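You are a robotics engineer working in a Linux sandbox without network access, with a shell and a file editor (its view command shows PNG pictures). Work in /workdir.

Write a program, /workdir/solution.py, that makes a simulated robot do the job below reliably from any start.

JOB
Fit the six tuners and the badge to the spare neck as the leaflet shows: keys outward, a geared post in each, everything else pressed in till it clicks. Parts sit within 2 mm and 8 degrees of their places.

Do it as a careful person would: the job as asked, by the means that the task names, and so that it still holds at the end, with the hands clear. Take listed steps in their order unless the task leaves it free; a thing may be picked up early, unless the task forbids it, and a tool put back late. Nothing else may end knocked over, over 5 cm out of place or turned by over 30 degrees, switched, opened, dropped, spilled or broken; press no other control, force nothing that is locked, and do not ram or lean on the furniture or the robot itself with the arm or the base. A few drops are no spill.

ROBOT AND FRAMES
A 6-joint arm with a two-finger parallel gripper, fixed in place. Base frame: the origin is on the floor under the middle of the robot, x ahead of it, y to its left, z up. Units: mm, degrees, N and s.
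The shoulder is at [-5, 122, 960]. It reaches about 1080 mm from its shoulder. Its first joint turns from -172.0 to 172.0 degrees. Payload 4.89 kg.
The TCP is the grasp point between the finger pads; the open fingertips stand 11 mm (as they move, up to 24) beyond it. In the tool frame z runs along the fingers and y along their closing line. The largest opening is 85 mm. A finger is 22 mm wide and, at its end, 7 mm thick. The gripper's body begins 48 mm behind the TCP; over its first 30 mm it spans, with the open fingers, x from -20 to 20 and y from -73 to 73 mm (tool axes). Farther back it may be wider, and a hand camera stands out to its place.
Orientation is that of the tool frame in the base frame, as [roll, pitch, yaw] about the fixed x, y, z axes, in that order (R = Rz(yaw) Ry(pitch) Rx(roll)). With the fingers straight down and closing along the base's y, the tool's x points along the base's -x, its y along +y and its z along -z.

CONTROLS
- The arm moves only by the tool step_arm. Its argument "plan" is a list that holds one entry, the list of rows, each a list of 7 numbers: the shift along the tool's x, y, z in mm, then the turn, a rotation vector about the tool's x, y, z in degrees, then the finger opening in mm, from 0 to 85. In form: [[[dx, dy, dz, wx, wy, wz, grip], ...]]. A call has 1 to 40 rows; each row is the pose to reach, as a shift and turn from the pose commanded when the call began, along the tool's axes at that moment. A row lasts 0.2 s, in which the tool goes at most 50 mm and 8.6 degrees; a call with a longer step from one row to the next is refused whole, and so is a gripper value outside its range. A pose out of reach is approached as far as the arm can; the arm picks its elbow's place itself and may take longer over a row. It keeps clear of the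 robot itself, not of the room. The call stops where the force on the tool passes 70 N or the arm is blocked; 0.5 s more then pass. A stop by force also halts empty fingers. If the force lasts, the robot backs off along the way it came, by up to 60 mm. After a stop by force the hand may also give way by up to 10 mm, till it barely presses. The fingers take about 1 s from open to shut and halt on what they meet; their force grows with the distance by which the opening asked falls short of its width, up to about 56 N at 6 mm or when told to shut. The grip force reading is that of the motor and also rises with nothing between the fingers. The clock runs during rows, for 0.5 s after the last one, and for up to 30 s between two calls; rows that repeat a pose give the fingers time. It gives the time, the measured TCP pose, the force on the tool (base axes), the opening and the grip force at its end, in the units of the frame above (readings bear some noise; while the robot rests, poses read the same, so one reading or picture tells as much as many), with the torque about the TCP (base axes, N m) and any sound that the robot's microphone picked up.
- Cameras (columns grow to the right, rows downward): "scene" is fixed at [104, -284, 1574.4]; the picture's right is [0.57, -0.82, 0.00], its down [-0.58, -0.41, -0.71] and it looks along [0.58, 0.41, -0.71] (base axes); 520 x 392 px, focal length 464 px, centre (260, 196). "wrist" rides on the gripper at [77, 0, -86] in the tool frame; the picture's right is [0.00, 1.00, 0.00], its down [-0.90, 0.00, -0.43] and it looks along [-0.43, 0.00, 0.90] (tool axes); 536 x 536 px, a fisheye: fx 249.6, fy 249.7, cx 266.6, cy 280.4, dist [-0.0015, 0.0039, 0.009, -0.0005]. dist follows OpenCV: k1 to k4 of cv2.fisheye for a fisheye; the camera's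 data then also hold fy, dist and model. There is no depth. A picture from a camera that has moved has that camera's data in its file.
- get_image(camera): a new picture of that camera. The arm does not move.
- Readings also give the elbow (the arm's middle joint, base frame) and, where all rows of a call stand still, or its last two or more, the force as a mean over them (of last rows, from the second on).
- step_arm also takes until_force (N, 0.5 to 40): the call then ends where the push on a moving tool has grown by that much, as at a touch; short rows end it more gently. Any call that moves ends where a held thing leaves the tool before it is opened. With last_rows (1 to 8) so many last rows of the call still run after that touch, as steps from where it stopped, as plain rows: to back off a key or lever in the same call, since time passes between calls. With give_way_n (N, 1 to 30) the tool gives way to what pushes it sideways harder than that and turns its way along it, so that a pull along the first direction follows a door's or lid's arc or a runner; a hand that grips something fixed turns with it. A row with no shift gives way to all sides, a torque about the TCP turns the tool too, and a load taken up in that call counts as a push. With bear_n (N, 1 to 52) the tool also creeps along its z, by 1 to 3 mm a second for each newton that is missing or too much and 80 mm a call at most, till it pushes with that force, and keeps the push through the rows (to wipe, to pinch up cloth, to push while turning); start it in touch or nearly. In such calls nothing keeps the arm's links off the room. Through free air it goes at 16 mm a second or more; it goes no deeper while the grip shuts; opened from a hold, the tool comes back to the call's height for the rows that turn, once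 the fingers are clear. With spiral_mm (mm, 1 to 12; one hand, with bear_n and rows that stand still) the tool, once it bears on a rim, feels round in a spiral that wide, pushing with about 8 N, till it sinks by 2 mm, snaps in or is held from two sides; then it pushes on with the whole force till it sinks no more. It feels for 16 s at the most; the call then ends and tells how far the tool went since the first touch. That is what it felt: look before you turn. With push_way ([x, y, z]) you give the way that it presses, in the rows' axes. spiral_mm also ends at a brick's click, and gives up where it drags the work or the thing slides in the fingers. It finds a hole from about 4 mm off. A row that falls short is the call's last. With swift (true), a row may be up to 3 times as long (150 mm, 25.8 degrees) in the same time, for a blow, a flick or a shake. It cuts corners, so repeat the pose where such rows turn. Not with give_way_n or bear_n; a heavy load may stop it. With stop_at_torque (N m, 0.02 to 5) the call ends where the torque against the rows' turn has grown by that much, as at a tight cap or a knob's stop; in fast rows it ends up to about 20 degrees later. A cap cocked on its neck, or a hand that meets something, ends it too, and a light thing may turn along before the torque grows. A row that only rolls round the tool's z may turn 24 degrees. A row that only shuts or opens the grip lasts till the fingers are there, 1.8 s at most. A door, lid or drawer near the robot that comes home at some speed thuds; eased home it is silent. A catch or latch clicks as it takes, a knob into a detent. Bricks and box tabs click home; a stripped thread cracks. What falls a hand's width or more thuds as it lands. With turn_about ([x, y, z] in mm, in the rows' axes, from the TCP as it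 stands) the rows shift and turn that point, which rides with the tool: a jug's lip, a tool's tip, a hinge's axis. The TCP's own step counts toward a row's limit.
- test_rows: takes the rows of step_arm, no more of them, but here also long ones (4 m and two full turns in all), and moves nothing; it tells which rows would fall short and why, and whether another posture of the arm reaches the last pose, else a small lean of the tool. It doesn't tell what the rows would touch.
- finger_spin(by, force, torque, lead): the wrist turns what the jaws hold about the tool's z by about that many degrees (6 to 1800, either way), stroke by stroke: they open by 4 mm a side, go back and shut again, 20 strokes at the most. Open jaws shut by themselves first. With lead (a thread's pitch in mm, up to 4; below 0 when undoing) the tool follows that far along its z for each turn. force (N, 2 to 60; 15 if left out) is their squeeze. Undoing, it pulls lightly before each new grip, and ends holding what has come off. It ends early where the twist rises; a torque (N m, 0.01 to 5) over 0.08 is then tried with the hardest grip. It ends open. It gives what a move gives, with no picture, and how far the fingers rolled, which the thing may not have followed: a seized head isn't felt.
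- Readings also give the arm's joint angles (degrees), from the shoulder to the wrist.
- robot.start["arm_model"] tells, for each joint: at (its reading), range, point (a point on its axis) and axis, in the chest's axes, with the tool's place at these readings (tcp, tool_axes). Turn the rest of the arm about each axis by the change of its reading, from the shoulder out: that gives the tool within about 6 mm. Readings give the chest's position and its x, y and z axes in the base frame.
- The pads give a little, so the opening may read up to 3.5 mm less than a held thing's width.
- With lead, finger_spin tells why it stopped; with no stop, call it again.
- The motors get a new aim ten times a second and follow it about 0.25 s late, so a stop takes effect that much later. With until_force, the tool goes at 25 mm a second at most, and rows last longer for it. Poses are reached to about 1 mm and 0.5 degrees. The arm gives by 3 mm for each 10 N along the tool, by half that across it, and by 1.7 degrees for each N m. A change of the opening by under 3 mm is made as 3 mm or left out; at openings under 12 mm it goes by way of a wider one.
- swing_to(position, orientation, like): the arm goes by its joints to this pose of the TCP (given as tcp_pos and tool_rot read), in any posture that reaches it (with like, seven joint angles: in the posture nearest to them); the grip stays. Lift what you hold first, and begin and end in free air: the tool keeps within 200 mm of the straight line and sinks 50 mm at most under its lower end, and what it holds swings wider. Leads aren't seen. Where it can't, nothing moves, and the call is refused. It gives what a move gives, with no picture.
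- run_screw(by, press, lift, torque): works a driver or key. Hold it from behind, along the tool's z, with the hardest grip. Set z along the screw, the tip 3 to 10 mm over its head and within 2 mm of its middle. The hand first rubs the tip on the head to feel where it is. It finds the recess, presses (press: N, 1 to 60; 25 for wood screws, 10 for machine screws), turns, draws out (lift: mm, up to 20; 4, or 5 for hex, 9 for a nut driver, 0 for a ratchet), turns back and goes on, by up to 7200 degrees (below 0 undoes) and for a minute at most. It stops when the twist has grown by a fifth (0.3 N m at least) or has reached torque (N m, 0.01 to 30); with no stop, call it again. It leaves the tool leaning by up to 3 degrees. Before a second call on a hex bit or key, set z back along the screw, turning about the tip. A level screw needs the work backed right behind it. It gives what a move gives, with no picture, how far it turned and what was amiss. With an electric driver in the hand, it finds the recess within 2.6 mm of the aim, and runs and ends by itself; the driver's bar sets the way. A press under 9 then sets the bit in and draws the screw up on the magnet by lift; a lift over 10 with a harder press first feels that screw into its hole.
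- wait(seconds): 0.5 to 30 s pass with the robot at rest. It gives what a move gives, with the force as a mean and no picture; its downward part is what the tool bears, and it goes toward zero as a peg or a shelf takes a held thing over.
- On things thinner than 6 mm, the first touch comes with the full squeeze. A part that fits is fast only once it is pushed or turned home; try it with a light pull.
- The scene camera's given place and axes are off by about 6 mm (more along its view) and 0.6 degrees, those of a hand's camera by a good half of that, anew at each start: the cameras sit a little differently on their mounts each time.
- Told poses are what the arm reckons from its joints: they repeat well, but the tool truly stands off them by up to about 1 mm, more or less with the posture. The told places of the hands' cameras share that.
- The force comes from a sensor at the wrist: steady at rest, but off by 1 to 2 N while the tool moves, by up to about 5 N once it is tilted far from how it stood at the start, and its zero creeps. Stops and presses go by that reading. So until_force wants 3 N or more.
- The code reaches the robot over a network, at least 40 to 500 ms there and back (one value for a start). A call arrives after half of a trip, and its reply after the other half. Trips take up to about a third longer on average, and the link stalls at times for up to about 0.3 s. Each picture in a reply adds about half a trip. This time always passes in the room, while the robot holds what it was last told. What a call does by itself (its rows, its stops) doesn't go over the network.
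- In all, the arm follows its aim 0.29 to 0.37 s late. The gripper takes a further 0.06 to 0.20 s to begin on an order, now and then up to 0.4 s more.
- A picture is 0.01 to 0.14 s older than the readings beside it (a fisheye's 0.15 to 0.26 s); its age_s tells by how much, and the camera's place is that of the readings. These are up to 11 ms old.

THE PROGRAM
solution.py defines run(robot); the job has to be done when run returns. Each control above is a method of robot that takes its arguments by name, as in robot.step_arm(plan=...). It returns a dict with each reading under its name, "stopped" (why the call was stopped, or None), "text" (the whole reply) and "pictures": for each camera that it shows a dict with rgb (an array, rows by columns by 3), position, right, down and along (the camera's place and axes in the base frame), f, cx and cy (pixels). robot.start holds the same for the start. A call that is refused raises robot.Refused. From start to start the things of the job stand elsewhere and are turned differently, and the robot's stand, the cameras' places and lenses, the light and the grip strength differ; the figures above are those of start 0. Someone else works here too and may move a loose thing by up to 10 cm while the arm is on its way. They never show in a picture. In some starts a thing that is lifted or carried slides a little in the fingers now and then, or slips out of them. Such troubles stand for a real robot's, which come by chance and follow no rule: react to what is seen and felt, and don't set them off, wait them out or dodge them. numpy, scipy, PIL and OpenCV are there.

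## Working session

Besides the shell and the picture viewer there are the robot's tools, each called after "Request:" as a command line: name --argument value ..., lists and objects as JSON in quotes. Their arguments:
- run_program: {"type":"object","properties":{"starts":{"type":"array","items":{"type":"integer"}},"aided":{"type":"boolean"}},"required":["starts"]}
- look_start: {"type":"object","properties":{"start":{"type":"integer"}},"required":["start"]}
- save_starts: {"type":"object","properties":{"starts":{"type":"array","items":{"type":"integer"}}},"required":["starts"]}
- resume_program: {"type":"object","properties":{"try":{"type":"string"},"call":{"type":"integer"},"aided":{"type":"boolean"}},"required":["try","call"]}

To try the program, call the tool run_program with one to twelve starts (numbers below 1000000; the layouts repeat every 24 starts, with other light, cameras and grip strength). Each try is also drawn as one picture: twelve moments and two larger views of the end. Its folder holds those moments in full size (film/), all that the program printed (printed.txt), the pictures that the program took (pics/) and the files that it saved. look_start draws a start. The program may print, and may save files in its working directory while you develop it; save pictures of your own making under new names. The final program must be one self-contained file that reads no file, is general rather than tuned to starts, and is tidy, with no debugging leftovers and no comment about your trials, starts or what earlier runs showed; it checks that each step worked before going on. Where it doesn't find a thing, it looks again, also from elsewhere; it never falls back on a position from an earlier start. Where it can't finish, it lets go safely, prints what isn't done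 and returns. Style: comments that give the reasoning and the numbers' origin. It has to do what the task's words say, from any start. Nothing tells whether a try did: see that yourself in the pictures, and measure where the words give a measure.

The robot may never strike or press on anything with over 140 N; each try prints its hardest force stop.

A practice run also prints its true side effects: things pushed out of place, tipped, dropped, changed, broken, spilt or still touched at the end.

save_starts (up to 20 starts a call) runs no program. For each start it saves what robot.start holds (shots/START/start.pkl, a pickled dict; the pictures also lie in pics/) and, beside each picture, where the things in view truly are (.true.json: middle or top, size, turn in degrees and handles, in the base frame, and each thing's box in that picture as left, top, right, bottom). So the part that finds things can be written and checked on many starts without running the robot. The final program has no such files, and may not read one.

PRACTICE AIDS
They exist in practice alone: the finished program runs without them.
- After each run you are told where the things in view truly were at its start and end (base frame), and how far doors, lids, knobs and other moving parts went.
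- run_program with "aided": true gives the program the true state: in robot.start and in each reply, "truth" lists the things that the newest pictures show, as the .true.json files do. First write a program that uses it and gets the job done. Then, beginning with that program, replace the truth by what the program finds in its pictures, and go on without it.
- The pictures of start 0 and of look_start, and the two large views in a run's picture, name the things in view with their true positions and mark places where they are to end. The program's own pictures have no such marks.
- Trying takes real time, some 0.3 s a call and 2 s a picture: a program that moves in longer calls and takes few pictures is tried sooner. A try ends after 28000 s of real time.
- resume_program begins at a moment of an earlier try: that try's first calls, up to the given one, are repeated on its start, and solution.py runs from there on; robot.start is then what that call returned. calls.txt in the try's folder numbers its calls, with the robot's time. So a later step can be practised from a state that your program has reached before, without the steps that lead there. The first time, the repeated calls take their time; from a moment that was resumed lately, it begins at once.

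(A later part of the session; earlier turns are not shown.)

```bash
cd /workdir && cat src/55_neck.py src/60_bench.py
```

```text
# ---------------------------------------------------------------- finding the neck

BENCH_HEIGHT = 740  # a first guess; the calibration measures it


def find_neck(views):
    """Match the neck's outline to what is crimson. Returns (contrast to its surroundings, frame)."""
    cell = 5
    xs, ys = np.arange(0, 1300, cell), np.arange(-1000, 1100, cell)
    grid = lattice(xs, ys, [BENCH_HEIGHT + 45]).reshape(len(xs), len(ys), 3)
    # Wood reads under 0.25 in redness, the lacquer over 0.6.
    red = np.mean([np.clip((sample(view.redness(), view.project(grid)) - 0.25) / 0.35, 0, 1) for view in views], 0)
    outline = np.array(NECK_OUTLINE + [(-x, y) for x, y in NECK_OUTLINE[::-1]])
    matches = []
    for yaw in range(-90, 91, 2):
        corners = outline @ turn(EZ * yaw)[:2, :2].T / cell
        origin = 7 - np.floor(corners.min(0)).astype(int)
        inside = np.zeros(np.ceil(corners.max(0)).astype(int) + origin + 8, np.uint8)
        cv2.fillPoly(inside, [np.rint((corners + origin)[:, ::-1] * 16).astype(np.int32)], 1, shift=4)
        around = cv2.dilate(inside, np.ones((11, 11))) - inside
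        contrast = cv2.filter2D(red, -1, inside / inside.sum() - around / around.sum(),
                                anchor=origin[::-1].tolist(), borderType=cv2.BORDER_CONSTANT)
        i, j = np.unravel_index(contrast.argmax(), contrast.shape)
        matches.append((contrast[i, j], flat_pose(xs[i], ys[j], BENCH_HEIGHT, yaw)))
    return max(matches, key=lambda match: match[0])


def find_holes(guess, view, reach):
    """The neck's frame as the holes in its head show in one view. Returns (score, frame)."""
    frames = guess @ np.array([flat_pose(0, 0, 0, yaw) for yaw in range(-5, 6)])
    scores, frames = search(HEAD_HOLES, frames, [view], reach)
    return refine(HEAD_HOLES, frames[scores.argmax()], [view], slack=(5, 5, 5, 1, 1, 3))


def calibrate(views, neck, mount):
    """Solve for the neck's frame and the camera's mount together, from views all round the head.

    Returns (neck, mount), or None if the views do not agree. The views get the new mount.
    """
    holes = np.vstack([BORES, BADGE_HOLE])

    def unpack(step):
        return nudged(neck, np.r_[step[:3], 0, 0, step[3]]), nudged(mount, step[4:])

    def errors(step):
        new_neck, new_mount = unpack(step)
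        return np.concatenate([(view.project(carry(new_neck, holes), view.tool @ new_mount) - pixels).ravel()
                               for view, pixels in sightings])

    # The told mount puts the holes up to 15 mm off; the second pass mends views that took a wrong hole.
    for reach in (18, 4):
        found = [(view, *find_holes(neck, view, reach)) for view in views]
        sightings = [(view, view.project(carry(frame, holes))) for view, score, frame in found if score > SEEN]
        if len(sightings) < 5:
            return None
        solution = least_squares(errors, np.zeros(10), loss="cauchy", f_scale=0.5)
        neck, mount = unpack(solution.x)
        for view in views:
            view.camera = view.tool @ mount
    return (neck, mount) if np.median(abs(solution.fun)) < 0.6 else None


# ---------------------------------------------------------------- what stands where

SEEN = 0.3  # share of the outline on edges; true parts reach 0.35 to 0.75, stray edges up to about 0.35


@dataclasses.dataclass(eq=False)
class Thing:
    shape: Shape
    frame: np.ndarray
    score: float = 0.0

    @property
    def middle(self):
        return carry(self.frame, self.shape.middle)

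    def distance(self, points):
        return self.shape.distance(carry(inverse(self.frame), points))

    def overlaps(self, other):
        """Whether the two claim the same room, beyond touching."""
        return np.linalg.norm(self.middle - other.middle) < 50 and any(
            (a.distance(carry(b.frame, b.shape.surface)) < 1).mean() > 0.2 for a, b in ((self, other), (other, self)))

    def solids(self):
        return [solid.placed(self.frame) for solid in self.shape.solids]

    def yellowness(self, views):
        """Brass reads 0.16 or more in any light, pearl 0.05 or less."""
        values = []
        for view in views:
            points = self.shape.surface
            points = carry(self.frame, points[~self.shape.hides(points, carry(inverse(self.frame), view.eye))])
            values.append(-np.median(sample(view.redness(), view.project(0.8 * points + 0.2 * self.middle))))
        return np.median(values)


class Bench:
    """The neck, the holders and the parts, as last seen."""

    # Where to begin the search for each, in the neck's frame.
    USUAL = {TRAY: (-155, 200), RACK: (-55, -200), BLOCK: (-155, -60), LEAFLET: (175, 60)}

    def __init__(self, frame):
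        self.frame = frame
        self.neck, self.surroundings = Thing(NECK, frame), Thing(SURROUNDINGS, frame)
        self.fixtures, self.loose, self.fitted = {}, [], []

    def hiders(self, near):
        things = [self.neck, *self.fixtures.values(), *self.fitted]
        return [(thing.shape, thing.frame) for thing in things if thing.distance(near) < 70]

    def best_views(self, views, point, count):
        """The nearest views that show this point, those blinded by glare last."""
        hiders, around = self.hiders(point), point + 12 * np.array([EX, -EX, EY, -EY])
        near = [view for view in views if np.linalg.norm(view.eye - point) < 420 and view.shows(around).all()]
        near.sort(key=lambda view: np.linalg.norm(view.eye - point)
                  + 150 * (sample(view.rgb, view.project(around)).min() > 235))
        return list(itertools.islice((view for view in near if not hidden(point, view.eye, hiders)), count))

    def find_fixtures(self, views):
        """Returns whether all of them were seen."""
        self.fixtures, found = {}, {}
        for shape, usual in self.USUAL.items():
            tries = []
            for x, y in lattice([-80, 0, 80], [-80, 0, 80]) + usual:
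                frames = self.frame @ np.array([flat_pose(x, y, 0, yaw) for yaw in np.arange(-24, 24.1, 1.5)])
                near = self.best_views(views, carry(self.frame, (x, y, 10)), 8)
                if near:
                    scores, frames = search(shape, frames, near, 42, 2.0)
                    tries.append((scores.max(), frames[scores.argmax()]))
            fits = []
            for _, frame in sorted(tries, key=lambda one: -one[0])[:3]:
                near = self.best_views(views, frame[:3, 3] + 10 * EZ, 8)
                scores, frames = search(shape, frame @ np.array([flat_pose(0, 0, 0, yaw) for yaw in range(-3, 4)]),
                                        near, 12)
                fits.append(refine(shape, frames[scores.argmax()], near, (5, 4, 3, 2, 2), slack=LEVEL))
            score, frame = max(fits, key=lambda one: one[0], default=(0, None))
            if score > 0.15:
                found[shape] = Thing(shape, frame, score)
        self.fixtures = found
        return len(found) == len(self.USUAL)

    def floors(self, spot):
        """The heights on which a part may lie near this spot of the bench."""
        heights = {0}
        for thing in (self.neck, *self.fixtures.values()):
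            if thing.shape is not LEAFLET:
                for solid in thing.shape.solids[:2]:
                    if solid.distance(carry(inverse(thing.frame), spot + EZ * solid.high)) < 12:
                        heights.add(solid.high)
        return sorted(heights)

    def free(self, spots):
        """Whether these spots lie on the bench, and outside the leaflet, the sign and the sampler."""
        big = [self.surroundings] + [t for t in self.fixtures.values() if t.shape is LEAFLET]
        return ((np.min([thing.distance(spots + 10 * EZ) for thing in big], 0) > -10)
                & (carry(inverse(self.frame), spots)[..., 0] > -266))

    def busy_spots(self, views, grid, wanted, count):
        total = weight = 1e-9
        points = grid + 12 * EZ
        for view in views:
            pixels = view.project(points)
            share = sample(view.usable, pixels) * (200 / np.linalg.norm(points - view.eye, axis=-1)) ** 6
            total, weight = total + share * np.log(sample(view.busy, pixels) + 0.02), weight + share
        busy = ndimage.gaussian_filter(np.exp(total / weight) * (weight > 0.01) * wanted, 3)
        peaks = (busy == ndimage.maximum_filter(busy, 7)) & (busy > 0.05)
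        return grid[peaks][np.argsort(-busy[peaks])[:count]]

    def guesses(self, kind, views, spots, reach, ups):
        """Coarse matches of a kind of part in the holders' sockets and lying near these spots."""
        lying = np.concatenate([kind.lying(up) for up in ups])
        upright = pose(axes=kind.lying(EZ)[:, :3, :3])
        trials = [(shifted(lying, spot + EZ * floor), reach) for spot in spots for floor in self.floors(spot)]
        for holder in self.fixtures.values():
            for socket in getattr(holder.shape, "sockets", {}).get(kind, ()):
                socket = carry(holder.frame, socket)
                if (np.linalg.norm(spots - socket, axis=1) < reach + 50).any():
                    trials.append((shifted(upright, socket), 4))
        found = []
        for frames, reach in trials:
            top = carry(frames[0], kind.middle) + 8 * EZ
            near = self.best_views(views, top, 4)
            if len(near) >= 2:
                scores, frames = search(kind, frames, near, reach)
                found += [Thing(kind, frames[k], scores[k]) for k in np.argsort(-scores)[:2]]
        return found

    def fit(self, thing, views):
        """The thing drawn onto the edges in the nearest views; its score is 0 if it is not there."""
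        kind = thing.shape
        near = self.best_views(views, thing.middle + 8 * EZ, 5)
        if len(near) < 2:
            return Thing(kind, thing.frame)
        # A flat disc's outline tells little about its tilt, and it seldom has any.
        disc = kind in (CAP, BADGE)
        score, frame = refine(kind, thing.frame, near, hiders=self.hiders(thing.middle),
                              slack=(4, 4, 0.4, 0.3, 0.3, 10) if disc else (4, 4, 2, 10, 10, 10))
        thing = Thing(kind, frame, score)
        if disc and (thing.yellowness(near) > 0.11) != (kind is CAP) or not self.free(thing.middle):
            thing.score = 0
        return thing

    def fit_lean(self, post, views):
        """A post may lean on its neighbours, and its faint shaft draws a fit over a few degrees only."""
        hiders = self.hiders(post.middle)
        turns = lattice(*[np.arange(-24, 25, 4)] * 2, [0]) @ post.frame[:3, :3].T
        frames = sorted(swivelled(POST, post.frame, turns), key=lambda frame: -support(POST, frame, views, hiders))
        return max((self.fit(Thing(POST, frame), views) for frame in frames[:6]), key=lambda thing: thing.score)

    def identify(self, thing, views):
        """What lies near this thing's place in close views: tuners of either hand, any way up."""
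        kind, spot = thing.shape, np.array([[*thing.middle[:2], self.frame[2, 3]]])
        found = [self.fit(thing, views)]
        for rival in (TREBLE, BASS) if kind.keyed else (kind,):
            found += self.best_fits(self.guesses(rival, views, spot, 12, rival.ups), views, 6)
        best = max(found, key=lambda one: one.score * (np.linalg.norm(one.middle - thing.middle) < 25))
        return self.fit_lean(best, views) if kind is POST and best.score > 0.2 else best

    def shows_seated(self, kind, seat, views):
        """Whether a part stands in this seat, home or just short of its click."""
        if kind is POST:
            # Its gear lies flush in the cup, so only the colour tells it from the brass of an empty one.
            top = carry(seat, np.c_[spread(60)[:, :2] * 5, np.full(60, 9)])
            return np.mean([sample(view.redness(), view.project(top)) > -0.1 for view in views]) > 0.8
        score, _ = refine(kind, shifted(seat, EZ), views, hiders=self.hiders(seat[:3, 3]),
                          slack=(0.02, 0.02, 0.5, 0.02, 0.02, 1))
        return score > SEEN

    def best_fits(self, guesses, views, count):
        """Fit the best guesses, a few at most at each place."""
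        chosen = []
        for guess in sorted(guesses, key=lambda thing: -thing.score):
            rivals = sum(np.linalg.norm(guess.middle - other.middle) < 10 for other in chosen)
            if len(chosen) < count and rivals < (3 if guess.shape.keyed else 2):
                chosen.append(guess)
        return [self.fit(guess, views) for guess in chosen]

    def admit(self, found):
        """Enter what was found in the list of loose parts, the clearest first, with a few doubtful spares."""
        things, self.loose = sorted(self.loose + found, key=lambda thing: -thing.score), []
        for thing in things:
            if (thing.score > SEEN and self.missing(thing.shape) > -2
                    and not any(thing.overlaps(other) for other in self.loose + self.fitted)):
                self.loose.append(thing)

    def missing(self, kind):
        return kind.count - sum(thing.shape is kind for thing in self.loose + self.fitted)

    def find_parts(self, views, kinds, centre=None, radius=np.inf, thorough=False):
        """Search the bench, or a round piece of it. Unless thorough, only for parts right side up."""
        xs, ys = np.arange(-270, 300, 3), np.arange(-420, 620, 3)
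        grid = carry(self.frame, lattice(xs, ys, [0])).reshape(len(xs), len(ys), 3)
        wanted = self.free(grid)
        if centre is not None:
            wanted &= np.linalg.norm((grid - centre)[..., :2], axis=-1) < radius
        tiles = grid[6::13, 6::13][wanted[6::13, 6::13]]
        found = []
        for kind in kinds:
            if kind.keyed:
                spots = self.busy_spots(views, grid, wanted, 24)
                guesses = self.guesses(kind, views, spots, 15, kind.ups[:None if thorough else 2])
            else:
                guesses = self.guesses(kind, views, tiles, 21, kind.ups[:None if thorough else 1])
            found += self.best_fits(guesses, views, 30 if kind.keyed or thorough else 16)
        self.admit(found)

    def solids(self, but=()):
        """All that the hand must keep clear of."""
        things = [self.neck, self.surroundings, *self.fixtures.values(), *self.fitted, *self.loose]
        if LEAFLET not in self.fixtures:
            things += [Thing(LEAFLET, self.frame @ flat_pose(110, y, 0)) for y in (-40, 160)]
        return [BENCH_TOP.placed(self.frame)] + [s for thing in things if thing not in but for s in thing.solids]
```

```bash
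cd /workdir && cat src/70_planning.py
```

```text
# ---------------------------------------------------------------- planning

class Cloud:
    """Surface points in small bundles, so that most of them need not be tested one by one."""

    def __init__(self, *groups):
        """Each group is (points, margin); the margin covers the gaps between the points."""
        bundles = [(bundle, margin) for points, margin in groups for bundle in self.split(points)]
        self.points, self.margins = (np.array(column) for column in zip(*bundles))
        self.centres = (self.points.min(1) + self.points.max(1)) / 2
        self.radii = np.linalg.norm(self.points - self.centres[:, None], axis=2).max(1) + self.margins

    def split(self, points, size=40):
        if len(points) <= size:
            return [np.resize(points, (size, 3))]
        order = np.argsort(points[:, np.ptp(points, axis=0).argmax()])
        return [bundle for half in np.array_split(points[order], 2) for bundle in self.split(half)]

    def clearance(self, frames, solids, enough):
        """For each frame, the least distance to the solids, capped at enough."""
        least = np.full(len(frames), float(enough))
        centres = carry(frames, self.centres)
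        reach = (np.linalg.norm(self.centres, axis=1) + self.radii).max() + enough
        for solid in solids:
            near = np.flatnonzero((least > -3) & (solid.distance(frames[:, :3, 3]) < reach))
            if len(near):
                rows, bundles = np.nonzero(solid.distance(centres[near]) - self.radii < least[near, None])
                gaps = solid.distance(carry(frames[near[rows]], self.points[bundles])).min(1) - self.margins[bundles]
                np.minimum.at(least, near[rows], gaps)
        return least


@functools.cache
def hand_cloud(opening):
    return Cloud(*zip((shape.surface for shape in hand(opening)), (0, 2, 5)))


@functools.cache
def part_cloud(kind):
    return Cloud((kind.surface, 0))


def crowding(clearance):
    """The cost of a clearance. Under 1 mm, the arm's own error, the fingers may graze: a last resort."""
    return np.where(clearance < GRAZE, np.inf, 7 / np.maximum(clearance, 1) + 20 * np.maximum(1 - clearance, 0))


SPINS = pose(axes=turn(EZ * np.arange(0, 360, 15)[:, None]))
GAPE = 9       # the fingers open this much wider than a part: three times the usual error on each side
APPROACH = 30  # the last stretch to and from a grip runs along the fingers
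GRAZE = -1.5   # the arm gives this much under a push of 5 to 10 N
SAFE = 78      # height over the bench for travel; the tallest thing, a fitted cap, stands 67 high


@dataclasses.dataclass
class Pinch:
    """Tool poses in a part's frame that grip it across one width, and what each costs in itself."""
    width: int
    tools: np.ndarray
    costs: np.ndarray


@functools.cache
def wall_pinch(kind):
    """Grips on the round wall. The fingers may lean, so that a part that lies askew goes in upright."""
    radius, low, high = kind.wall
    width = round(2 * radius)
    tip = fingertip(width)
    lean, aside, depth = lattice(np.arange(-170, 181, 10), [-7.5, -4, 0, 4, 7.5], [0.5, 2.5, 4, 7]).T
    anchors = EZ * np.where(abs(lean) <= 90, high - 4, low + 4)[:, None]
    tools = pose(anchors, turn(EY * (180 + lean[:, None]))) @ pose(np.c_[-aside, 0 * aside, depth - tip])
    wall = carry(inverse(tools), EZ * np.arange(low + 0.125, high, 0.25)[:, None])
    # The pads meet the wall on a line; the longer that is, the less the part can swivel.
    length = 0.25 * ((abs(wall[..., 0]) < 10.5) & (wall[..., 2] < tip - 0.4)).sum(1)
    tools, costs = tools[length >= 4], (14 / np.maximum(length, 1) + (aside / 8) ** 2)[length >= 4]
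    if kind.keyed:
        tools, costs = (SPINS[:, None] @ tools).reshape(-1, 4, 4), np.tile(costs, len(SPINS))
        room = [hand_cloud(opening).clearance(tools, kind.solids[2:], 4) for opening in (width, width + GAPE)]
        room = np.minimum(*room)
        tools, costs = tools[room > 1], (costs + 0.6 * crowding(room))[room > 1]
    return Pinch(width, tools, costs)


@dataclasses.dataclass
class Plan:
    cost: float = np.inf
    pick: np.ndarray = None    # the tool's pose as it grips
    target: np.ndarray = None  # the part's frame as it is let go


class Planner:
    def __init__(self, arm, bench):
        self.arm, self.bench = arm, bench
        self.failed = []  # tool poses of grips that did not work

    def room(self, tools, opening, solids, enough):
        """The hand's and the arm's clearance at each pose; below 0 where it is out of reach."""
        _, fine, links = self.arm.linkage.solve(tools)
        least = np.full(len(tools), -9.0)
        if fine.any():
            # The wrist's and the forearm's housings are under 55 mm in radius.
            arm = np.min([solid.distance(links[fine]).min(1) for solid in solids], 0) - 55
            least[fine] = np.minimum(arm, hand_cloud(round(opening)).clearance(tools[fine], solids, enough))
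        return least

    def height(self, frames, shape):
        """How far the shape's lowest point is over the bench."""
        return (frames[..., 2, :3] @ shape.hull.T).min(-1) + frames[..., 2, 3] - self.bench.frame[2, 3]

    def aloft(self, tools, load=None):
        """The tool poses raised until the fingers, open or shut, and their load are at a safe height."""
        lowest = np.minimum(self.height(tools, hand(85)[0]), self.height(tools, hand(13)[0]))
        if load:
            lowest = np.minimum(lowest, self.height(tools @ load.frame, load.shape))
        return shifted(tools, EZ * np.maximum(SAFE - lowest, 0)[..., None])

    def turning(self, tools):
        """How many degrees the last joint must turn to get there, and whether it is in reach."""
        joints, fine, _ = self.arm.linkage.solve(tools)
        return abs(joints[..., 5] - self.arm.linkage.solve(self.arm.tool)[0][5]), fine

    def effort(self, tools, width, easy_tilt):
        """What a pose costs before its neighbours are minded: its tilt, and the turn to get there."""
        tilts = angle(tools[..., :3, 2], -EZ)
        costs = np.full(tilts.shape, np.inf)
        # Tilted further, the gripper's body would come down on the bench.
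        live = tilts < 63
        live[live] = self.height(tools[live], hand(width + GAPE)[0]) > 0.9
        turns, fine = self.turning(tools[live])
        fine &= self.turning(self.aloft(tools[live]))[1]
        costs[live] = np.where(fine, (tilts[live] / easy_tilt) ** 2 + turns / 150, np.inf)
        return costs

    def crowded(self, tools, costs, width, solids):
        """These costs, with that of the room round the fingers: open, shut, and on their ways in and out."""
        live = np.isfinite(costs)
        tools, least = tools[live], np.full(live.sum(), 7.0)
        back = tools @ pose(-APPROACH * EZ)
        for poses, opening in ((tools, width + GAPE), (tools, width), (back, width + GAPE),
                               (self.aloft(back), width + GAPE), (shifted(tools, 25 * EZ), width)):
            fits = least > GRAZE
            if fits.any():
                least[fits] = np.minimum(least[fits], self.room(poses[fits], opening, solids, 7))
        costs = costs.copy()
        costs[live] += crowding(least)
        return costs

    def grasp(self, thing, targets, easy_tilt=15):
        """The best grip that takes the thing from where it lies to one of the target frames."""
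        kind, solids = thing.shape, self.bench.solids(but=[thing])
        pinch, spins = wall_pinch(kind), SPINS[:1] if kind.keyed else SPINS
        picks = thing.frame @ spins @ pinch.tools[:, None]
        pick_costs = self.effort(picks, pinch.width, 35)
        for failed in self.failed:
            alike = np.linalg.norm((picks - failed)[..., :3, :] / (0.4, 0.4, 0.4, 15), axis=-2).max(-1) < 1
            pick_costs += 10 * alike
        usable = np.isfinite(pick_costs.min(1))
        picks, pick_costs, own = picks[usable], pick_costs[usable], pinch.costs[usable]
        targets = (np.array(targets)[:, None] @ spins).reshape(-1, 4, 4)
        places = targets @ pinch.tools[usable, None]
        place_costs = self.effort(places, pinch.width, easy_tilt)
        # Clearances are slow to work out, so the grips are tried in order of their lower bounds.
        bounds = own + pick_costs.min(1) + place_costs.min(1) + 2 * crowding(7)
        order, size, best = np.argsort(bounds), 240 // len(spins), Plan()
        for batch in (order[k:k + size] for k in range(0, len(order), size)):
            if bounds[batch[0]] >= best.cost:
                break
            here = self.crowded(picks[batch], pick_costs[batch], pinch.width, solids)
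            so_far = (own[batch] + here.min(1))[:, None] + place_costs[batch]
            worth = (so_far + crowding(7) < best.cost) & (so_far <= np.sort(so_far)[:, :24].max(1, keepdims=True))
            totals = self.crowded(places[batch], np.where(worth, so_far, np.inf), pinch.width, solids)
            k, j = np.unravel_index(totals.argmin(), totals.shape)
            if totals[k, j] < best.cost:
                pick = picks[batch[k], here[k].argmin()]
                best = Plan(totals[k, j], pick, places[batch[k], j] @ inverse(pick) @ thing.frame)
        return best

    def placing(self, load, targets, easy_tilt=15):
        """The best of the target frames for a part that is in the hand already."""
        width = wall_pinch(load.shape).width
        targets = (np.array(targets)[:, None] @ (SPINS[:1] if load.shape.keyed else SPINS)).reshape(-1, 4, 4)
        tools = targets @ inverse(load.frame)
        costs = self.crowded(tools, self.effort(tools, width, easy_tilt), width, self.bench.solids())
        return Plan(costs.min(), target=targets[costs.argmin()])

    def tamping(self, point):
        """The best upright pose in which the shut fingertips touch this point, or None."""
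        tools = tool_pose(point + EZ * fingertip(0)) @ SPINS
        costs = self.crowded(shifted(tools, 4 * EZ), self.effort(shifted(tools, 4 * EZ), 0, 15), 0, self.bench.solids())
        return tools[costs.argmin()] if costs.min() < np.inf else None

    def way_out(self, thing):
        """The sideways shift that frees a part from under an overhang before it is lifted."""
        solids = [solid for other in (self.bench.neck, *self.bench.fitted) for solid in other.solids]
        shifts = np.vstack([np.zeros(3)] + [SPINS[::2, :3, 0] * far for far in (8, 16, 26, 38)])
        lifts = (shifts[:, None] + EZ * np.arange(8, 70, 8)[:, None])
        slides = shifts[:, None] * np.linspace(0.25, 1, 4)[:, None] + 3 * EZ
        steps = np.concatenate([lifts, slides], 1)
        frames = pose(thing.frame[:3, 3] + steps.reshape(-1, 3), thing.frame[:3, :3])
        room = part_cloud(thing.shape).clearance(frames, solids, 2).reshape(steps.shape[:2])
        merit = room[:, :lifts.shape[1]].min(1) + np.minimum(room[:, lifts.shape[1]:].min(1), 0)
        return shifts[np.argmax(merit - np.linalg.norm(shifts, axis=1) / 10)]

    def free_spots(self, count):
        """Open places on the near side of the bench, to lay a part down."""
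        spots = carry(self.bench.frame, lattice(np.arange(-215, -70, 10), np.arange(-130, 440, 10), [8]))
        room = np.min([solid.distance(spots) for solid in self.bench.solids()[1:]], 0)
        merit = np.minimum(room, 50) - np.maximum(np.linalg.norm(spots - self.arm.linkage.base, axis=1) - 800, 0) / 5
        chosen = []
        for _ in range(count):
            chosen.append(spots[merit.argmax()] - 8 * EZ)
            merit[np.linalg.norm(spots - chosen[-1], axis=1) < 40] = -np.inf
        return chosen

    def rests(self, kind):
        """Lists of frames in which a part can be set aside, the most upright first."""
        bench, spots = self.bench, self.free_spots(2)
        if kind is POST and RACK in bench.fixtures:
            holes = carry(bench.fixtures[RACK].frame, RACK.sockets[POST])
            holes = [hole for hole in holes if all(thing.distance(hole + 4 * EZ) > 12 for thing in bench.loose)]
            if holes:
                yield pose(np.array(holes) + 2 * EZ)
        for up in sorted(kind.ups, key=lambda up: -up[2]):
            yield np.concatenate([shifted(kind.lying(up)[::4], spot) for spot in spots])

    def route(self, goal, load=None):
        """Waypoints to the goal that keep the arm, the hand and its load clear, or None."""
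        start, opening = self.arm.aim, np.clip(self.arm.width, 0, 85)
        # A floor over the parts also clears those that have not been seen.
        solids = self.bench.solids() + [box((-300, 425), (-700, 690), (0, 52)).placed(self.bench.frame)]
        hub = carry(self.bench.frame, (-130, 30, 220))

        def room(tools):
            least = self.room(tools, opening, solids, 10)
            return np.minimum(least, part_cloud(load.shape).clearance(tools @ load.frame, solids, 10)) if load else least

        def detours(tool):
            return [[]] + [[shifted(tool, share * (hub - tool[:3, 3]) + 20 * EZ)] for share in (0.12, 0.4, 1)]

        needed = min(room(np.array([start, goal])).min(), 10) - 1.5
        upright = [tool_pose(hub, yaw_of(self.bench.frame))]
        ways = sorted(itertools.product(enumerate(detours(start)), ([], upright), enumerate(detours(goal))),
                      key=lambda way: way[0][0] + way[2][0] + 5 * len(way[1]))
        for (_, first), middle, (_, last) in ways:
            stops = [start, *first, *middle, *last, goal]
            tools = np.concatenate([self.arm.linkage.path(a, b, 12) for a, b in zip(stops, stops[1:])])
            if room(tools).min() > max(needed, -1.5):
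                return stops[1:]
        return None

    def outlook(self, point, distance, side, avoid):
        """A safe tool pose that shows the point clear of the fingers, as nearly upright and facing the neck as may be.

        None if there is none. It keeps 55 mm from the eyes to avoid, so that views differ.
        """
        axes = np.array([tool_pose((0, 0, 0), yaw_of(self.bench.frame) + yaw, tilt)[:3, :3]
                         for yaw, tilt in lattice(np.arange(0, 360, 15), [0, -15, 12, 24, 36, 46])])
        offsets = np.array([(ahead, across, distance + more) for ahead, across, more
                            in lattice([30, -10], [side, -side, 0], [0, 35])])
        tools = self.aloft(pose(point - np.einsum("aij,oj->aoi", axes, offsets), axes[:, None]).reshape(-1, 4, 4))
        costs = np.linalg.norm(turn_of(axes[0].T @ axes), axis=1)[:, None] + np.abs(offsets - offsets[0]).sum(1) / 3
        eyes = (tools @ self.arm.mount)[:, :3, 3]
        good = self.turning(tools)[1]
        for eye in avoid:
            good &= np.linalg.norm(eyes - eye, axis=1) > 55
        order = np.argsort(np.where(good, costs.ravel(), np.inf))[:good.sum()]
        solids, hiders = self.bench.solids(), self.bench.hiders(point)
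        for batch in (order[k:k + 30] for k in range(0, len(order), 30)):
            for k in batch[self.room(tools[batch], 85, solids, 12) > 10]:
                if not hidden(point, eyes[k], hiders):
                    return tools[k]
        return None
```

```bash
cd /workdir && cat src/75_worker.py src/80_job.py
```

```text
# ---------------------------------------------------------------- the hand's work

class Setback(Exception):
    """A step did not work out. The job goes on once the hand is free and has looked again."""


def between_pads(kind, frame):
    """A part's frame in the tool's, once the flat pads have centred its round wall."""
    centre = np.mean(kind.wall[1:]) * EZ
    axes = swing(frame[:3, 2], frame[:3, 2] * (1, 0, 1)) @ frame[:3, :3]
    return pose(carry(frame, centre) * (1, 0, 1) - axes @ centre, axes)


class Worker:
    """Looking, taking and putting. Each step checks its outcome and raises Setback if it is wrong."""

    def __init__(self, arm, bench):
        self.arm, self.bench, self.planner = arm, bench, Planner(arm, bench)
        self.load = None  # the part in the hand, in the tool's frame
        self.lost = []    # parts that have gone astray, each where it was last known

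    def check_load(self):
        if self.load and abs(self.arm.width - 2 * self.load.shape.wall[0]) > 2.5:
            raise Setback(f"the {self.load.shape.name} is not in the fingers as it should be")

    def move(self, *goals):
        stopped = self.arm.move(*goals)
        self.check_load()
        if stopped:
            raise Setback(stopped)

    def feel(self, *goals, force=5, pace=2.0):
        """Creep through the goals until something is touched. Returns how far it fell short.

        At 2 mm a row the arm's lag lets it run on by 3 mm, which it yields under 10 N.
        """
        self.arm.move(*goals, pace=pace, until_force=force)
        self.check_load()
        return np.linalg.norm(self.arm.tool[:3, 3] - goals[-1][:3, 3])

    def press(self, force, rows=None, **options):
        """Bear straight down."""
        way = self.arm.aim[:3, :3].T @ -EZ
        self.arm.send([self.arm.aim] * 5 if rows is None else rows, bear_n=force, push_way=way.tolist(), **options)
        self.check_load()

    def travel(self, goal):
        stops = self.planner.route(goal, self.load)
        if stops is None:
            raise Setback("there is no clear way")
        self.move(*stops)

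    def back_off(self):
        """From wherever a step ended, get the hand to a safe height. It keeps only a part that it holds well."""
        if self.load and abs(self.arm.width - 2 * self.load.shape.wall[0]) > 2.5:
            self.lost.append(self.let_go())
        if self.planner.aloft(self.arm.aim, self.load)[2, 3] > self.arm.aim[2, 3] + 3:
            back = self.arm.aim if self.load else self.arm.aim @ pose(-APPROACH * EZ)
            self.arm.move(back, self.planner.aloft(back, self.load), pace=10)

    def look_at(self, point, distance=72, sides=(45, -45, 0)):
        """Views of the point, one for each of these offsets to the side, as far as they can be had."""
        views = []
        for side in sides:
            goal = self.planner.outlook(point, distance, side, [view.eye for view in views])
            stops = None if goal is None else self.planner.route(goal)
            if stops:
                self.move(*stops)
                if self.arm.opening < 85:
                    self.arm.grip(85)
                views.append(self.arm.look())
        return views

    def take(self, thing, pick):
        """Grip a loose part with the tool at pick, and lift it."""
        kind, width = thing.shape, wall_pinch(thing.shape).width
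        grip = inverse(thing.frame) @ pick
        back = pick @ pose(-APPROACH * EZ)
        self.arm.grip(width + GAPE)
        self.travel(self.planner.aloft(back))
        self.move(back)
        # A last look from this posture cancels the arm's own error, and shows if the part has been moved.
        # One view cannot tell the height, so that is kept.
        score, frame = refine(kind, thing.frame, [self.arm.look()], hiders=self.bench.hiders(thing.middle),
                              slack=(2, 2, 0.02, 0.02, 0.02, 3))
        if score < 0.4 * thing.score:
            raise Setback(f"the {kind.name} is no longer where it was")
        if self.feel(frame @ grip @ pose(-APPROACH / 2 * EZ), frame @ grip) > 3:
            raise Setback(f"the fingers met something on their way to the {kind.name}")
        self.arm.grip(0)
        self.bench.loose.remove(thing)
        self.load = Thing(kind, between_pads(kind, inverse(self.arm.tool) @ frame), thing.score)
        self.check_load()
        free = shifted(self.arm.aim, self.planner.way_out(thing) + 2 * EZ)
        if self.feel(free, self.planner.aloft(free, self.load), force=20, pace=5) > 5:
            self.lost.append(self.let_go())
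            raise Setback(f"the {kind.name} is caught on something")

    def regard_load(self):
        """Measure how the part sits in the fingers, as it may have slid.

        Only shifts across the line of sight show. The pads let it turn about their closing line and its own axis.
        """
        kind, frame = self.load.shape, self.load.frame
        view, tool = self.arm.look(), self.arm.tool
        sight = unit((self.load.middle - self.arm.mount[:3, 3]) * (1, 0, 1))
        axes = block_diag(*(tool[:3, :3] @ np.array([np.cross(EY, way), EY, way]).T for way in (sight, frame[:3, 2])))
        score, found = refine(kind, tool @ frame, [view], slack=(3, 0.1, 0.05, 0.1, 0.3, 5), axes=axes)
        self.load = Thing(kind, between_pads(kind, inverse(tool) @ found), score)

    def short_of(self, target):
        """How far the load is over this frame."""
        return (self.arm.tool @ self.load.frame - target)[2, 3]

    def lower(self, target):
        """Bring the load over the target frame, and down until it is there or touches."""
        over = shifted(target, EZ * (self.load.shape.lead + 6))
        self.travel(self.planner.aloft(over @ inverse(self.load.frame), self.load))
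        self.regard_load()
        self.feel(over @ inverse(self.load.frame), target @ inverse(self.load.frame))

    def let_go(self):
        """Open the fingers. Returns the part where it was let go."""
        thing = Thing(self.load.shape, self.arm.tool @ self.load.frame, self.load.score)
        self.load = None
        self.arm.grip(max(wall_pinch(thing.shape).width, self.arm.width) + GAPE)
        return thing

    def insert(self, target, force, within):
        """Get the load into its hole, to within so many mm of the target frame, feeling round for it if need be."""
        for spiral in (3, 5):
            snaps = self.arm.snaps
            self.lower(target)
            if self.short_of(target) > 3 or self.load.shape is not POST:
                self.press(force, spiral_mm=spiral)
            if self.arm.snaps > snaps or self.short_of(target) < within:
                return
            self.back_off()
        raise Setback(f"the {self.load.shape.name} does not go in")

    def set_aside(self, target):
        """Lay the load on the bench, or stand a post in the rack."""
        if self.load.shape is POST and self.planner.height(target, POST) > 3:
            self.insert(target, 10, 26)
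        else:
            self.lower(target)
        self.bench.loose.append(self.let_go())
        self.back_off()

    def tamp(self, kind, seat):
        """Press a part home with the shut fingertips, as a grip slides before a stiff fit gives."""
        touch = self.planner.tamping(carry(seat, EZ * kind.bounds[1, 2]))
        if touch is None:
            raise Setback(f"there is no room to press the {kind.name} home")
        self.arm.grip(0)
        self.travel(self.planner.aloft(shifted(touch, 10 * EZ)))
        self.feel(touch)
        snaps = self.arm.snaps
        # The fits take up to 45 N.
        self.press(52)
        self.back_off()
        if self.arm.snaps == snaps:
            raise Setback(f"the {kind.name} does not click")


# ---------------------------------------------------------------- the job

def locate(arm):
    """Find the neck and calibrate the hand's camera on it. Returns (the neck's frame, the views taken)."""
    def look_from(neck, eye, yaw=0, tilt=0):
        goal = neck @ tool_pose((0, 0, 0), yaw, tilt)
        goal[:3, 3] = carry(neck, eye) - goal[:3, :3] @ arm.mount[:3, 3]
        if not arm.linkage.solve(goal)[1]:
            return []
        stopped = arm.move(goal)
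        if stopped:
            raise Setback(stopped)
        return [arm.look()]

    # The neck's contrast is 0.45 or more; the red carpet reaches 0.25.
    contrast, neck = find_neck([View(picture) for picture in arm.robot.start["pictures"].values()])
    for along in (60, -40, 160):
        if contrast < 0.3:
            neck = flat_pose(*(arm.linkage.base + (700, along, 0))[:2], BENCH_HEIGHT)
        contrast, neck = find_neck(look_from(neck, (-120, along, 320)) or [arm.look()])
        if contrast < 0.3:
            continue
        views = []
        for yaw, tilt, height in ((0, 0, 210), (60, 22, 175), (75, 0, 195), (140, 0, 195), (0, -12, 220),
                                  (-140, 0, 195), (-75, 0, 195), (-60, 22, 175), (0, 25, 165)):
            views += look_from(neck, turn(EZ * yaw) @ (-45 - 1.5 * tilt, 0, height) - 15 * EY, yaw, tilt)
        holes = max((find_holes(neck, view, 60) for view in views[:3]), key=lambda found: found[0])[1]
        solution = calibrate(views, flat_pose(*holes[:3, 3], yaw_of(holes)), arm.mount)
        if solution:
            neck, arm.mount = solution
            return neck, views
    raise Setback("the neck was not found")


class Job:
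    def __init__(self, arm, neck):
        self.arm, self.bench = arm, Bench(neck)
        self.worker = Worker(arm, self.bench)
        self.planner = self.worker.planner
        self.tried = []  # where parts have been tried so far

    def sweep(self, points):
        """One view of each of these points of the bench that lies in the open."""
        return [view for point in points[self.bench.free(points)] for view in self.worker.look_at(point, 135, [0])]

    def survey(self, views=(), kinds=KINDS, thorough=False):
        """Look the whole bench over, in rows close enough for every place to show in several views."""
        views, ys = list(views), np.arange(-330, 500, 135)
        for rows in ([(-65, ys[::-1]), (-195, ys)], [(65, ys[::-1]), (180, ys)]):
            for x, row in rows:
                views += self.sweep(carry(self.bench.frame, lattice([x], row, [0])))
            # The far rows pass near the leaflet, so it is looked for before them too.
            self.bench.find_fixtures(views)
        self.bench.find_parts(views, kinds, thorough=thorough)

    def search_for(self, thing):
        """Look for a part, lying any way, within 130 mm of where it was: it may have been moved by 100."""
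        bench = self.bench
        x, y, _ = carry(inverse(bench.frame), thing.middle)
        spots = carry(bench.frame, lattice([x - 70, x + 70], [y - 100, y, y + 100], [0]))
        views = self.worker.look_at(carry(bench.frame, (x, y, 20)), 90, (45, -45)) + self.sweep(spots)
        bench.find_parts(views, [thing.shape], thing.middle, 130, thorough=True)

    def inspect(self, thing):
        """Look closely from three sides. Returns the part as it really lies."""
        self.tried.append(thing.middle)
        found = self.bench.identify(thing, self.worker.look_at(thing.middle))
        self.bench.loose.remove(thing)
        self.bench.admit([found])
        if found.shape is not thing.shape or found not in self.bench.loose:
            self.worker.lost.append(thing)
            raise Setback(f"there is no {thing.shape.name} where one was expected")
        return found

    def choose(self, kind):
        """The clearest loose part of this kind, those that have been tried in vain last."""
        if not any(thing.shape is kind for thing in self.bench.loose):
            self.survey(kinds=[kind], thorough=True)
        things = [thing for thing in self.bench.loose if thing.shape is kind]
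        if not things:
            raise Setback(f"no {kind.name} is to be seen")
        return min(things, key=lambda thing: sum(np.linalg.norm(thing.middle - place) < 10 for place in self.tried)
                   - thing.score)

    def plan_aside(self, thing):
        plans = (self.planner.grasp(thing, targets, 35) for targets in self.planner.rests(thing.shape))
        return next((plan for plan in plans if plan.cost < np.inf), Plan())

    def take(self, thing, plan):
        if plan.cost == np.inf:
            raise Setback(f"there is no room to grip the {thing.shape.name}")
        self.planner.failed.append(plan.pick)
        self.worker.take(thing, plan.pick)
        self.planner.failed.pop()

    def move_aside(self, thing, plan):
        self.take(thing, plan)
        self.worker.set_aside(plan.target)

    def seat_load(self, seat, target):
        """Put the part in the hand into its seat, and see it home."""
        worker, kind, snaps = self.worker, self.worker.load.shape, self.arm.snaps
        # A post drops home once its shaft is well in the bore. A click is due 2 mm short of the seat;
        # 30 N is what a grip can push without sliding.
        worker.insert(target, *((10, 17) if kind is POST else (30, 3.5)))
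        thing = worker.let_go()
        worker.back_off()
        if self.arm.snaps > snaps:
            self.bench.fitted.append(Thing(kind, seat))
        elif not (self.finish(kind, seat, [self.arm.look()]) or self.finish(kind, seat, worker.look_at(seat[:3, 3]))):
            worker.lost.append(thing)
            raise Setback(f"the {kind.name} is not in its seat")

    def finish(self, kind, seat, views):
        """If the views show a part in the seat, press it home where it needs that. Returns whether they do."""
        if not self.bench.shows_seated(kind, seat, views):
            return False
        if kind is not POST:
            self.worker.tamp(kind, seat)
        self.bench.fitted.append(Thing(kind, seat))
        return True

    def bring(self, thing, seat, detour):
        """Fit the part, or, if that is harder by more than the detour's cost, set it aside for a better grip."""
        # The fingers are wider than the cup, so they let a post go with its gear just over the rim.
        plan = self.planner.grasp(thing, [shifted(seat, EZ * 10.5 * (thing.shape is POST))])
        aside = self.plan_aside(thing) if plan.cost > detour + 5 else Plan()
        if aside.cost + detour < plan.cost:
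            self.move_aside(thing, aside)
        else:
            self.take(thing, plan)
            self.seat_load(seat, plan.target)

    def tidy_up(self, attempt):
        """After a setback: free the hand, and look for what has gone astray."""
        worker = self.worker
        if worker.load:
            rests = list(self.planner.rests(worker.load.shape))[attempt % 2:]
            plans = (self.planner.placing(worker.load, targets, 35) for targets in rests)
            plan = next((plan for plan in plans if plan.cost < np.inf), None)
            if plan is None:
                raise Setback(f"there is no place for the {worker.load.shape.name}")
            worker.set_aside(plan.target)
        while worker.lost:
            thing = worker.lost.pop()
            if self.bench.missing(thing.shape) > 0:
                self.search_for(thing)

    def persist(self, step, done, tries):
        """Repeat a step until it is done, recovering from setbacks. Returns whether it got done."""
        for attempt in range(tries):
            try:
                self.tidy_up(attempt)
                if not done():
                    step(attempt)
                if done():
                    return True
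            except Setback as setback:
                print(f"Setback: {setback}.")
                self.worker.back_off()
        return False

    def covered(self):
        """The loose parts that would be hard to grip under the fitted keys."""
        bench, fitted = self.bench, self.bench.fitted
        bench.fitted = [Thing(kind, bench.frame @ seat) for kind in (TREBLE, BASS) for seat in seats(kind)]
        near = [thing for thing in bench.loose
                if min(tuner.distance(np.r_[thing.middle[:2], tuner.middle[2]]) for tuner in bench.fitted) < 35]
        things = [thing for thing in near if self.plan_aside(thing).cost > 12]
        bench.fitted = fitted
        return things

    def clear_head(self):
        def step(_):
            thing = self.inspect(min(self.covered(), key=lambda thing: self.plan_aside(thing).cost))
            self.move_aside(thing, self.plan_aside(thing))

        self.persist(step, lambda: not self.covered(), 6)

    def fit(self, kind, seat):
        def step(attempt):
            if not (attempt and self.finish(kind, seat, self.worker.look_at(seat[:3, 3]))):
                self.bring(self.inspect(self.choose(kind)), seat, 10 + 3 * attempt)

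        count = len(self.bench.fitted)
        if not self.persist(step, lambda: len(self.bench.fitted) > count, 12):
            raise Setback(f"a {kind.name} could not be fitted")

    def do(self, views):
        self.survey(views)
        self.clear_head()
        for kind in KINDS:
            for seat in seats(kind):
                self.fit(kind, self.bench.frame @ seat)


def run(robot):
    arm = Arm(robot)
    neck, views = locate(arm)
    job = Job(arm, neck)
    job.do(views)
```

```bash
cd /workdir && cat dev.py lib.py; ls runs; ls runs/012_start1
```

```text
# ======== DEV ONLY
import pickle, time, traceback
_log = open('dev.log', 'w'); _pics = []; _t0 = time.time(); _S = {'neck': np.eye(4), 'depth': 0}
np.set_printoptions(precision=1, suppress=True, linewidth=200)
def _p(*a): print('%4.0f' % (time.time() - _t0), ' ' * _S['depth'], *a, file=_log, flush=True)
def _f(x):
    if isinstance(x, Thing):
        f = inverse(_S['neck']) @ x.frame
        return f"<{getattr(x.shape, 'name', '?')} {carry(f, x.shape.middle)} tilt {angle(f[:3, 2], EZ):.0f} key {np.degrees(np.arctan2(f[1, 1], f[0, 1])):.0f} s{x.score:.2f}>"
    if isinstance(x, Plan):
        return f"<plan {x.cost:.1f}" + (f" tilt {angle(x.pick[:3, 2], -EZ):.0f}" if x.pick is not None else '') + '>'
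    if isinstance(x, Kind): return x.name
    if isinstance(x, np.ndarray) and x.shape == (4, 4): return f"@{(inverse(_S['neck']) @ x)[:3, 3]}"
    if isinstance(x, np.ndarray) and x.shape == (3,): return f"{carry(inverse(_S['neck']), x)}"
    if isinstance(x, float): return '%.2f' % x
    if isinstance(x, (list, tuple, np.ndarray)): return f'[{len(x)}]'
    return str(x)[:40]
def _wrap(cls, name, before=True, after=True):
    fn = getattr(cls, name)
    def w(self, *a, **k):
        if before: _p('>' + name, *map(_f, a))
        _S['depth'] += 1
        try: r = fn(self, *a, **k)
        except Exception as e:
            _S['depth'] -= 1; _p('!' + name, repr(e)[:150]); raise
        _S['depth'] -= 1
        if after and r is not None: _p('<' + name, _f(r))
        return r
    setattr(cls, name, w)
for _n in 'survey search_for move_aside fit'.split(): _wrap(Job, _n)
for _n in 'tamp set_aside'.split(): _wrap(Worker, _n)
for _n in 'inspect bring'.split(): _wrap(Job, _n, False)
_wrap(Worker, 'let_go', False)
for _n in 'grasp placing'.split(): _wrap(Planner, _n, False)
def _dev():
    send, look, init, regard, find_parts = Arm.send, Arm.look, Job.__init__, Worker.regard_load, Bench.find_parts
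    def send_(self, tools, **o):
        r = send(self, tools, **o); d = self.reading; _S['calls'] = _S.get('calls', 0) + 1
        if 'bear_n' in o or r or 'heard' in d['text']:
            extra = [l for l in d['text'].splitlines() if l.startswith('heard')]
            _p(f"send#{_S['calls']} t{d['time_s']}", {k: v for k, v in o.items() if k != 'push_way'}, _f(self.tool), 'off', self.tool[:3, 3] - tools[-1][:3, 3], 'tilt %.0f' % angle(self.tool[:3, 2], -EZ), 'F', d.get('mean force', d['force']), 'w', d['grip_width'], extra, (r or '').split(': ', 1)[-1][:45])
        return r
    def look_(self):
        r = self.robot.get_image(camera='wrist'); pic = r['pictures']['wrist']; _S['calls'] = _S.get('calls', 0) + 1
        _S['truth'] = r.get('truth'); _S['all'] = _S.get('all', []) + [r.get('truth')]; v = View(pic, self.tool @ self.mount, self.tool, self.width); v.index = len(_pics)
        _pics.append((pic, self.tool, self.width, r.get('truth')))
        return v
    def init_(self, arm, neck):
        _S['neck'] = neck; _S['job'] = self; _p('neck', neck[:3, 3], yaw_of(neck), 'mount', arm.mount[:3, 3]); init(self, arm, neck)
    def regard_(self):
        a = self.load; regard(self); b = self.load; d = inverse(a.frame) @ b.frame
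        _S.setdefault('held', []).append((len(_pics) - 1, KINDS.index(a.shape), a.frame, b.frame))
        tr = [t for t in _S['truth'] or [] if np.linalg.norm(t['centre'] - carry(self.arm.tool, b.middle)) < 15]
        _p(f'regard pic{len(_pics) - 1} s{b.score:.2f} moved', b.middle - a.middle, a.frame[:3, :3] @ turn_of(d[:3, :3]), 'lean %.0f' % angle(b.frame[:3, 2], -EZ),
           *[f"truth-est {self.arm.tool[:3, :3].T @ (t['centre'] - carry(self.arm.tool, b.middle))} tilt {t.get('tilt')} vs {angle((self.arm.tool @ b.frame)[:3, 2], EZ):.0f}" for t in tr])
    def find_parts_(self, *a, **k):
        find_parts(self, *a, **k)
        for kind in a[1]: _p('found', *[_f(t).replace(kind.name, kind.name[:2]) for t in self.loose if t.shape is kind])
    Arm.send, Arm.look, Job.__init__, Worker.regard_load, Bench.find_parts = send_, look_, init_, regard_, find_parts_
    seated = Bench.shows_seated
    def seated_(self, kind, seat, views):
        r = seated(self, kind, seat, views); _S.setdefault('seated', []).append(([v.index for v in views], KINDS.index(kind), seat, r)); _p('seated', [v.index for v in views], r); return r
    Bench.shows_seated = seated_
    global refine
    refine0 = refine
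    def refine_(shape, frame, views, *a, **k):
        r = refine0(shape, frame, views, *a, **k)
        import sys
        if sys._getframe(1).f_code.co_name == 'take':
            _p(f'lastlook pic{views[0].index} s{r[0]:.2f} moved', carry(r[1], shape.middle) - carry(frame, shape.middle), turn_of(r[1][:3, :3] @ frame[:3, :3].T))
            _S.setdefault('last', []).append((views[0].index, KINDS.index(shape), frame, r[1]))
        return r
    refine = refine_
_dev()
_run = run
def run(robot):
    try: _run(robot)
    except Exception: traceback.print_exc(file=_log); print(traceback.format_exc()[-400:])
    _p('end'); j = _S.get('job')
    pickle.dump(dict(pics=_pics, neck=_S['neck'], mount=j and j.arm.mount, held=_S.get('held'), seated=_S.get('seated'), last=_S.get('last'),
                     fixtures=j and [(list(Bench.USUAL).index(k), t.frame) for k, t in j.bench.fixtures.items()]), open('dev.pkl', 'wb'))
import glob,pickle,time,json,sys
for _f in sorted(glob.glob('/workdir/src/*.py')): exec(compile(open(_f).read(),_f,'exec'))
np.set_printoptions(precision=1,suppress=True,linewidth=170)
def mont(ims,fn,nc):
    ims=list(ims)
    while len(ims)%nc: ims.append(ims[0]*0)
    cv2.imwrite(fn,np.ascontiguousarray(np.vstack([np.hstack(ims[i:i+nc]) for i in range(0,len(ims),nc)])[...,::-1]))
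def label(im,t):
    im=np.ascontiguousarray(im); cv2.putText(im,str(t),(4,16),0,.5,(0,0,0),3); cv2.putText(im,str(t),(4,16),0,.5,(255,255,255),1); return im
def plane(v,F,a,b,res,grid=None):
    """picture on the xy plane of frame F; columns: a range along x, rows: b range along y"""
    G=lattice(np.arange(*b,res),np.arange(*a,res),[0])[:,[1,0,2]].reshape(len(np.arange(*b,res)),-1,3)
    im=sample(v.rgb,v.project(carry(F,G)))
    if grid:
        for x in np.arange(np.ceil(a[0]/grid)*grid,a[1],grid): im[::3,int((x-a[0])/res)]=(0,255,0) if x==0 else 255
        for y in np.arange(np.ceil(b[0]/grid)*grid,b[1],grid): im[int((y-b[0])/res),::3]=(0,255,0) if y==0 else 255
    return im
def survey(s,kinds=('sur','cal','high')):
    M,F,fn=pickle.load(open('/workdir/MF.pkl','rb'))[s]; L=pickle.load(open('/workdir/'+fn,'rb'))
    tr={}
    for x in L:
        for t in x[4] or []: tr[(t['name'],tuple(np.round(np.array(t['centre'])/6)))]=t
    T=[]
    for t in tr.values():
        if not any(u['name']==t['name'] and np.linalg.norm(np.subtract(u['centre'],t['centre']))<5 for u in T): T.append(t)
    return F,[View(p,T_@M,T_,w) for n,p,T_,w,_ in L if n in kinds],T
def mosaic(V,F,a,b,z,res,grid=None,power=6):
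    G=lattice(np.arange(*b,res),np.arange(*a,res),[z])[:,[1,0,2]].reshape(len(np.arange(*b,res)),-1,3); X=carry(F,G); S=0;W=1e-30
    for v in V:
        uv=v.project(X); w=sample(v.usable,uv)*(100/np.linalg.norm(X-v.eye,axis=2))**power; S=S+w[...,None]*sample(v.rgb,uv); W=W+w
    im=np.uint8(255*(S/W[...,None]/255)**.7)
    if grid:
        for x in np.arange(np.ceil(a[0]/grid)*grid,a[1],grid): im[::4,int((x-a[0])/res)]=(0,255,0) if x==0 else 255
        for y in np.arange(np.ceil(b[0]/grid)*grid,b[1],grid): im[int((y-b[0])/res),::4]=(0,255,0) if y==0 else 255
    return im
def crop(v,X,mm=45,sz=240,things=(),gamma=.7):
    uv=v.project(X); h=mm*250/np.linalg.norm(v.eye-X); k=sz/(2*h)
    im=cv2.warpAffine(np.uint8(255*(v.rgb/255)**gamma),np.array([[k,0,sz/2-k*uv[0]],[0,k,sz/2-k*uv[1]]]),(sz,sz),flags=cv2.INTER_CUBIC)
    for t in things:
        for q in (v.project(carry(t.frame,t.shape.outline(carry(inverse(t.frame),v.eye))[0]))-uv)*k+sz/2: cv2.circle(im,(int(round(q[0])),int(round(q[1]))),0,(0,255,255),-1)
    return im
def bench(s):
    F,V,T=survey(s,('sur','cal')); B=Bench(shifted(F,[0,0,-49])); B.fixtures={sh:Thing(sh,f) for sh,f in zip(B.USUAL,pickle.load(open('/workdir/FX.pkl','rb'))[s])}
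    B.loose=[Thing(KINDS[k],f,c) for k,f,c in pickle.load(open(f'/tmp/loose{s}.pkl','rb'))]
    return B,V,T
def load(run):
    D=pickle.load(open(glob.glob(f'/workdir/runs/{run}/dev.pkl')[0],'rb')); D['V']=[View(p,T@D['mount'],T,w) for p,T,w,_ in D['pics']]; return D
def heldpics(D,sel=None,sz=200,over=True):
    ims=[]
    for i,k,a,b in D['held']:
        if sel is None or sel(i,KINDS[k]):
            v=D['V'][i]; t=Thing(KINDS[k],v.tool@b); ims.append(label(crop(v,t.middle,32 if k<3 else 22,sz,[t] if over else []),i))
    return ims
002_start1
004_start0
005_start0
006_start0
007_start0
008_start0
008_start1
008_start10
008_start11
008_start2
008_start3
008_start4
008_start5
008_start6
008_start7
008_start8
008_start9
009_start0
010_start12
010_start13
010_start14
010_start15
010_start16
010_start17
010_start18
010_start19
010_start20
010_start21
010_start22
010_start23
011_start0
012_start1
012_start2
012_start3
012_start4
calls.txt
dev.log
dev.pkl
film
film.png
pics
printed.txt
solution.py
```

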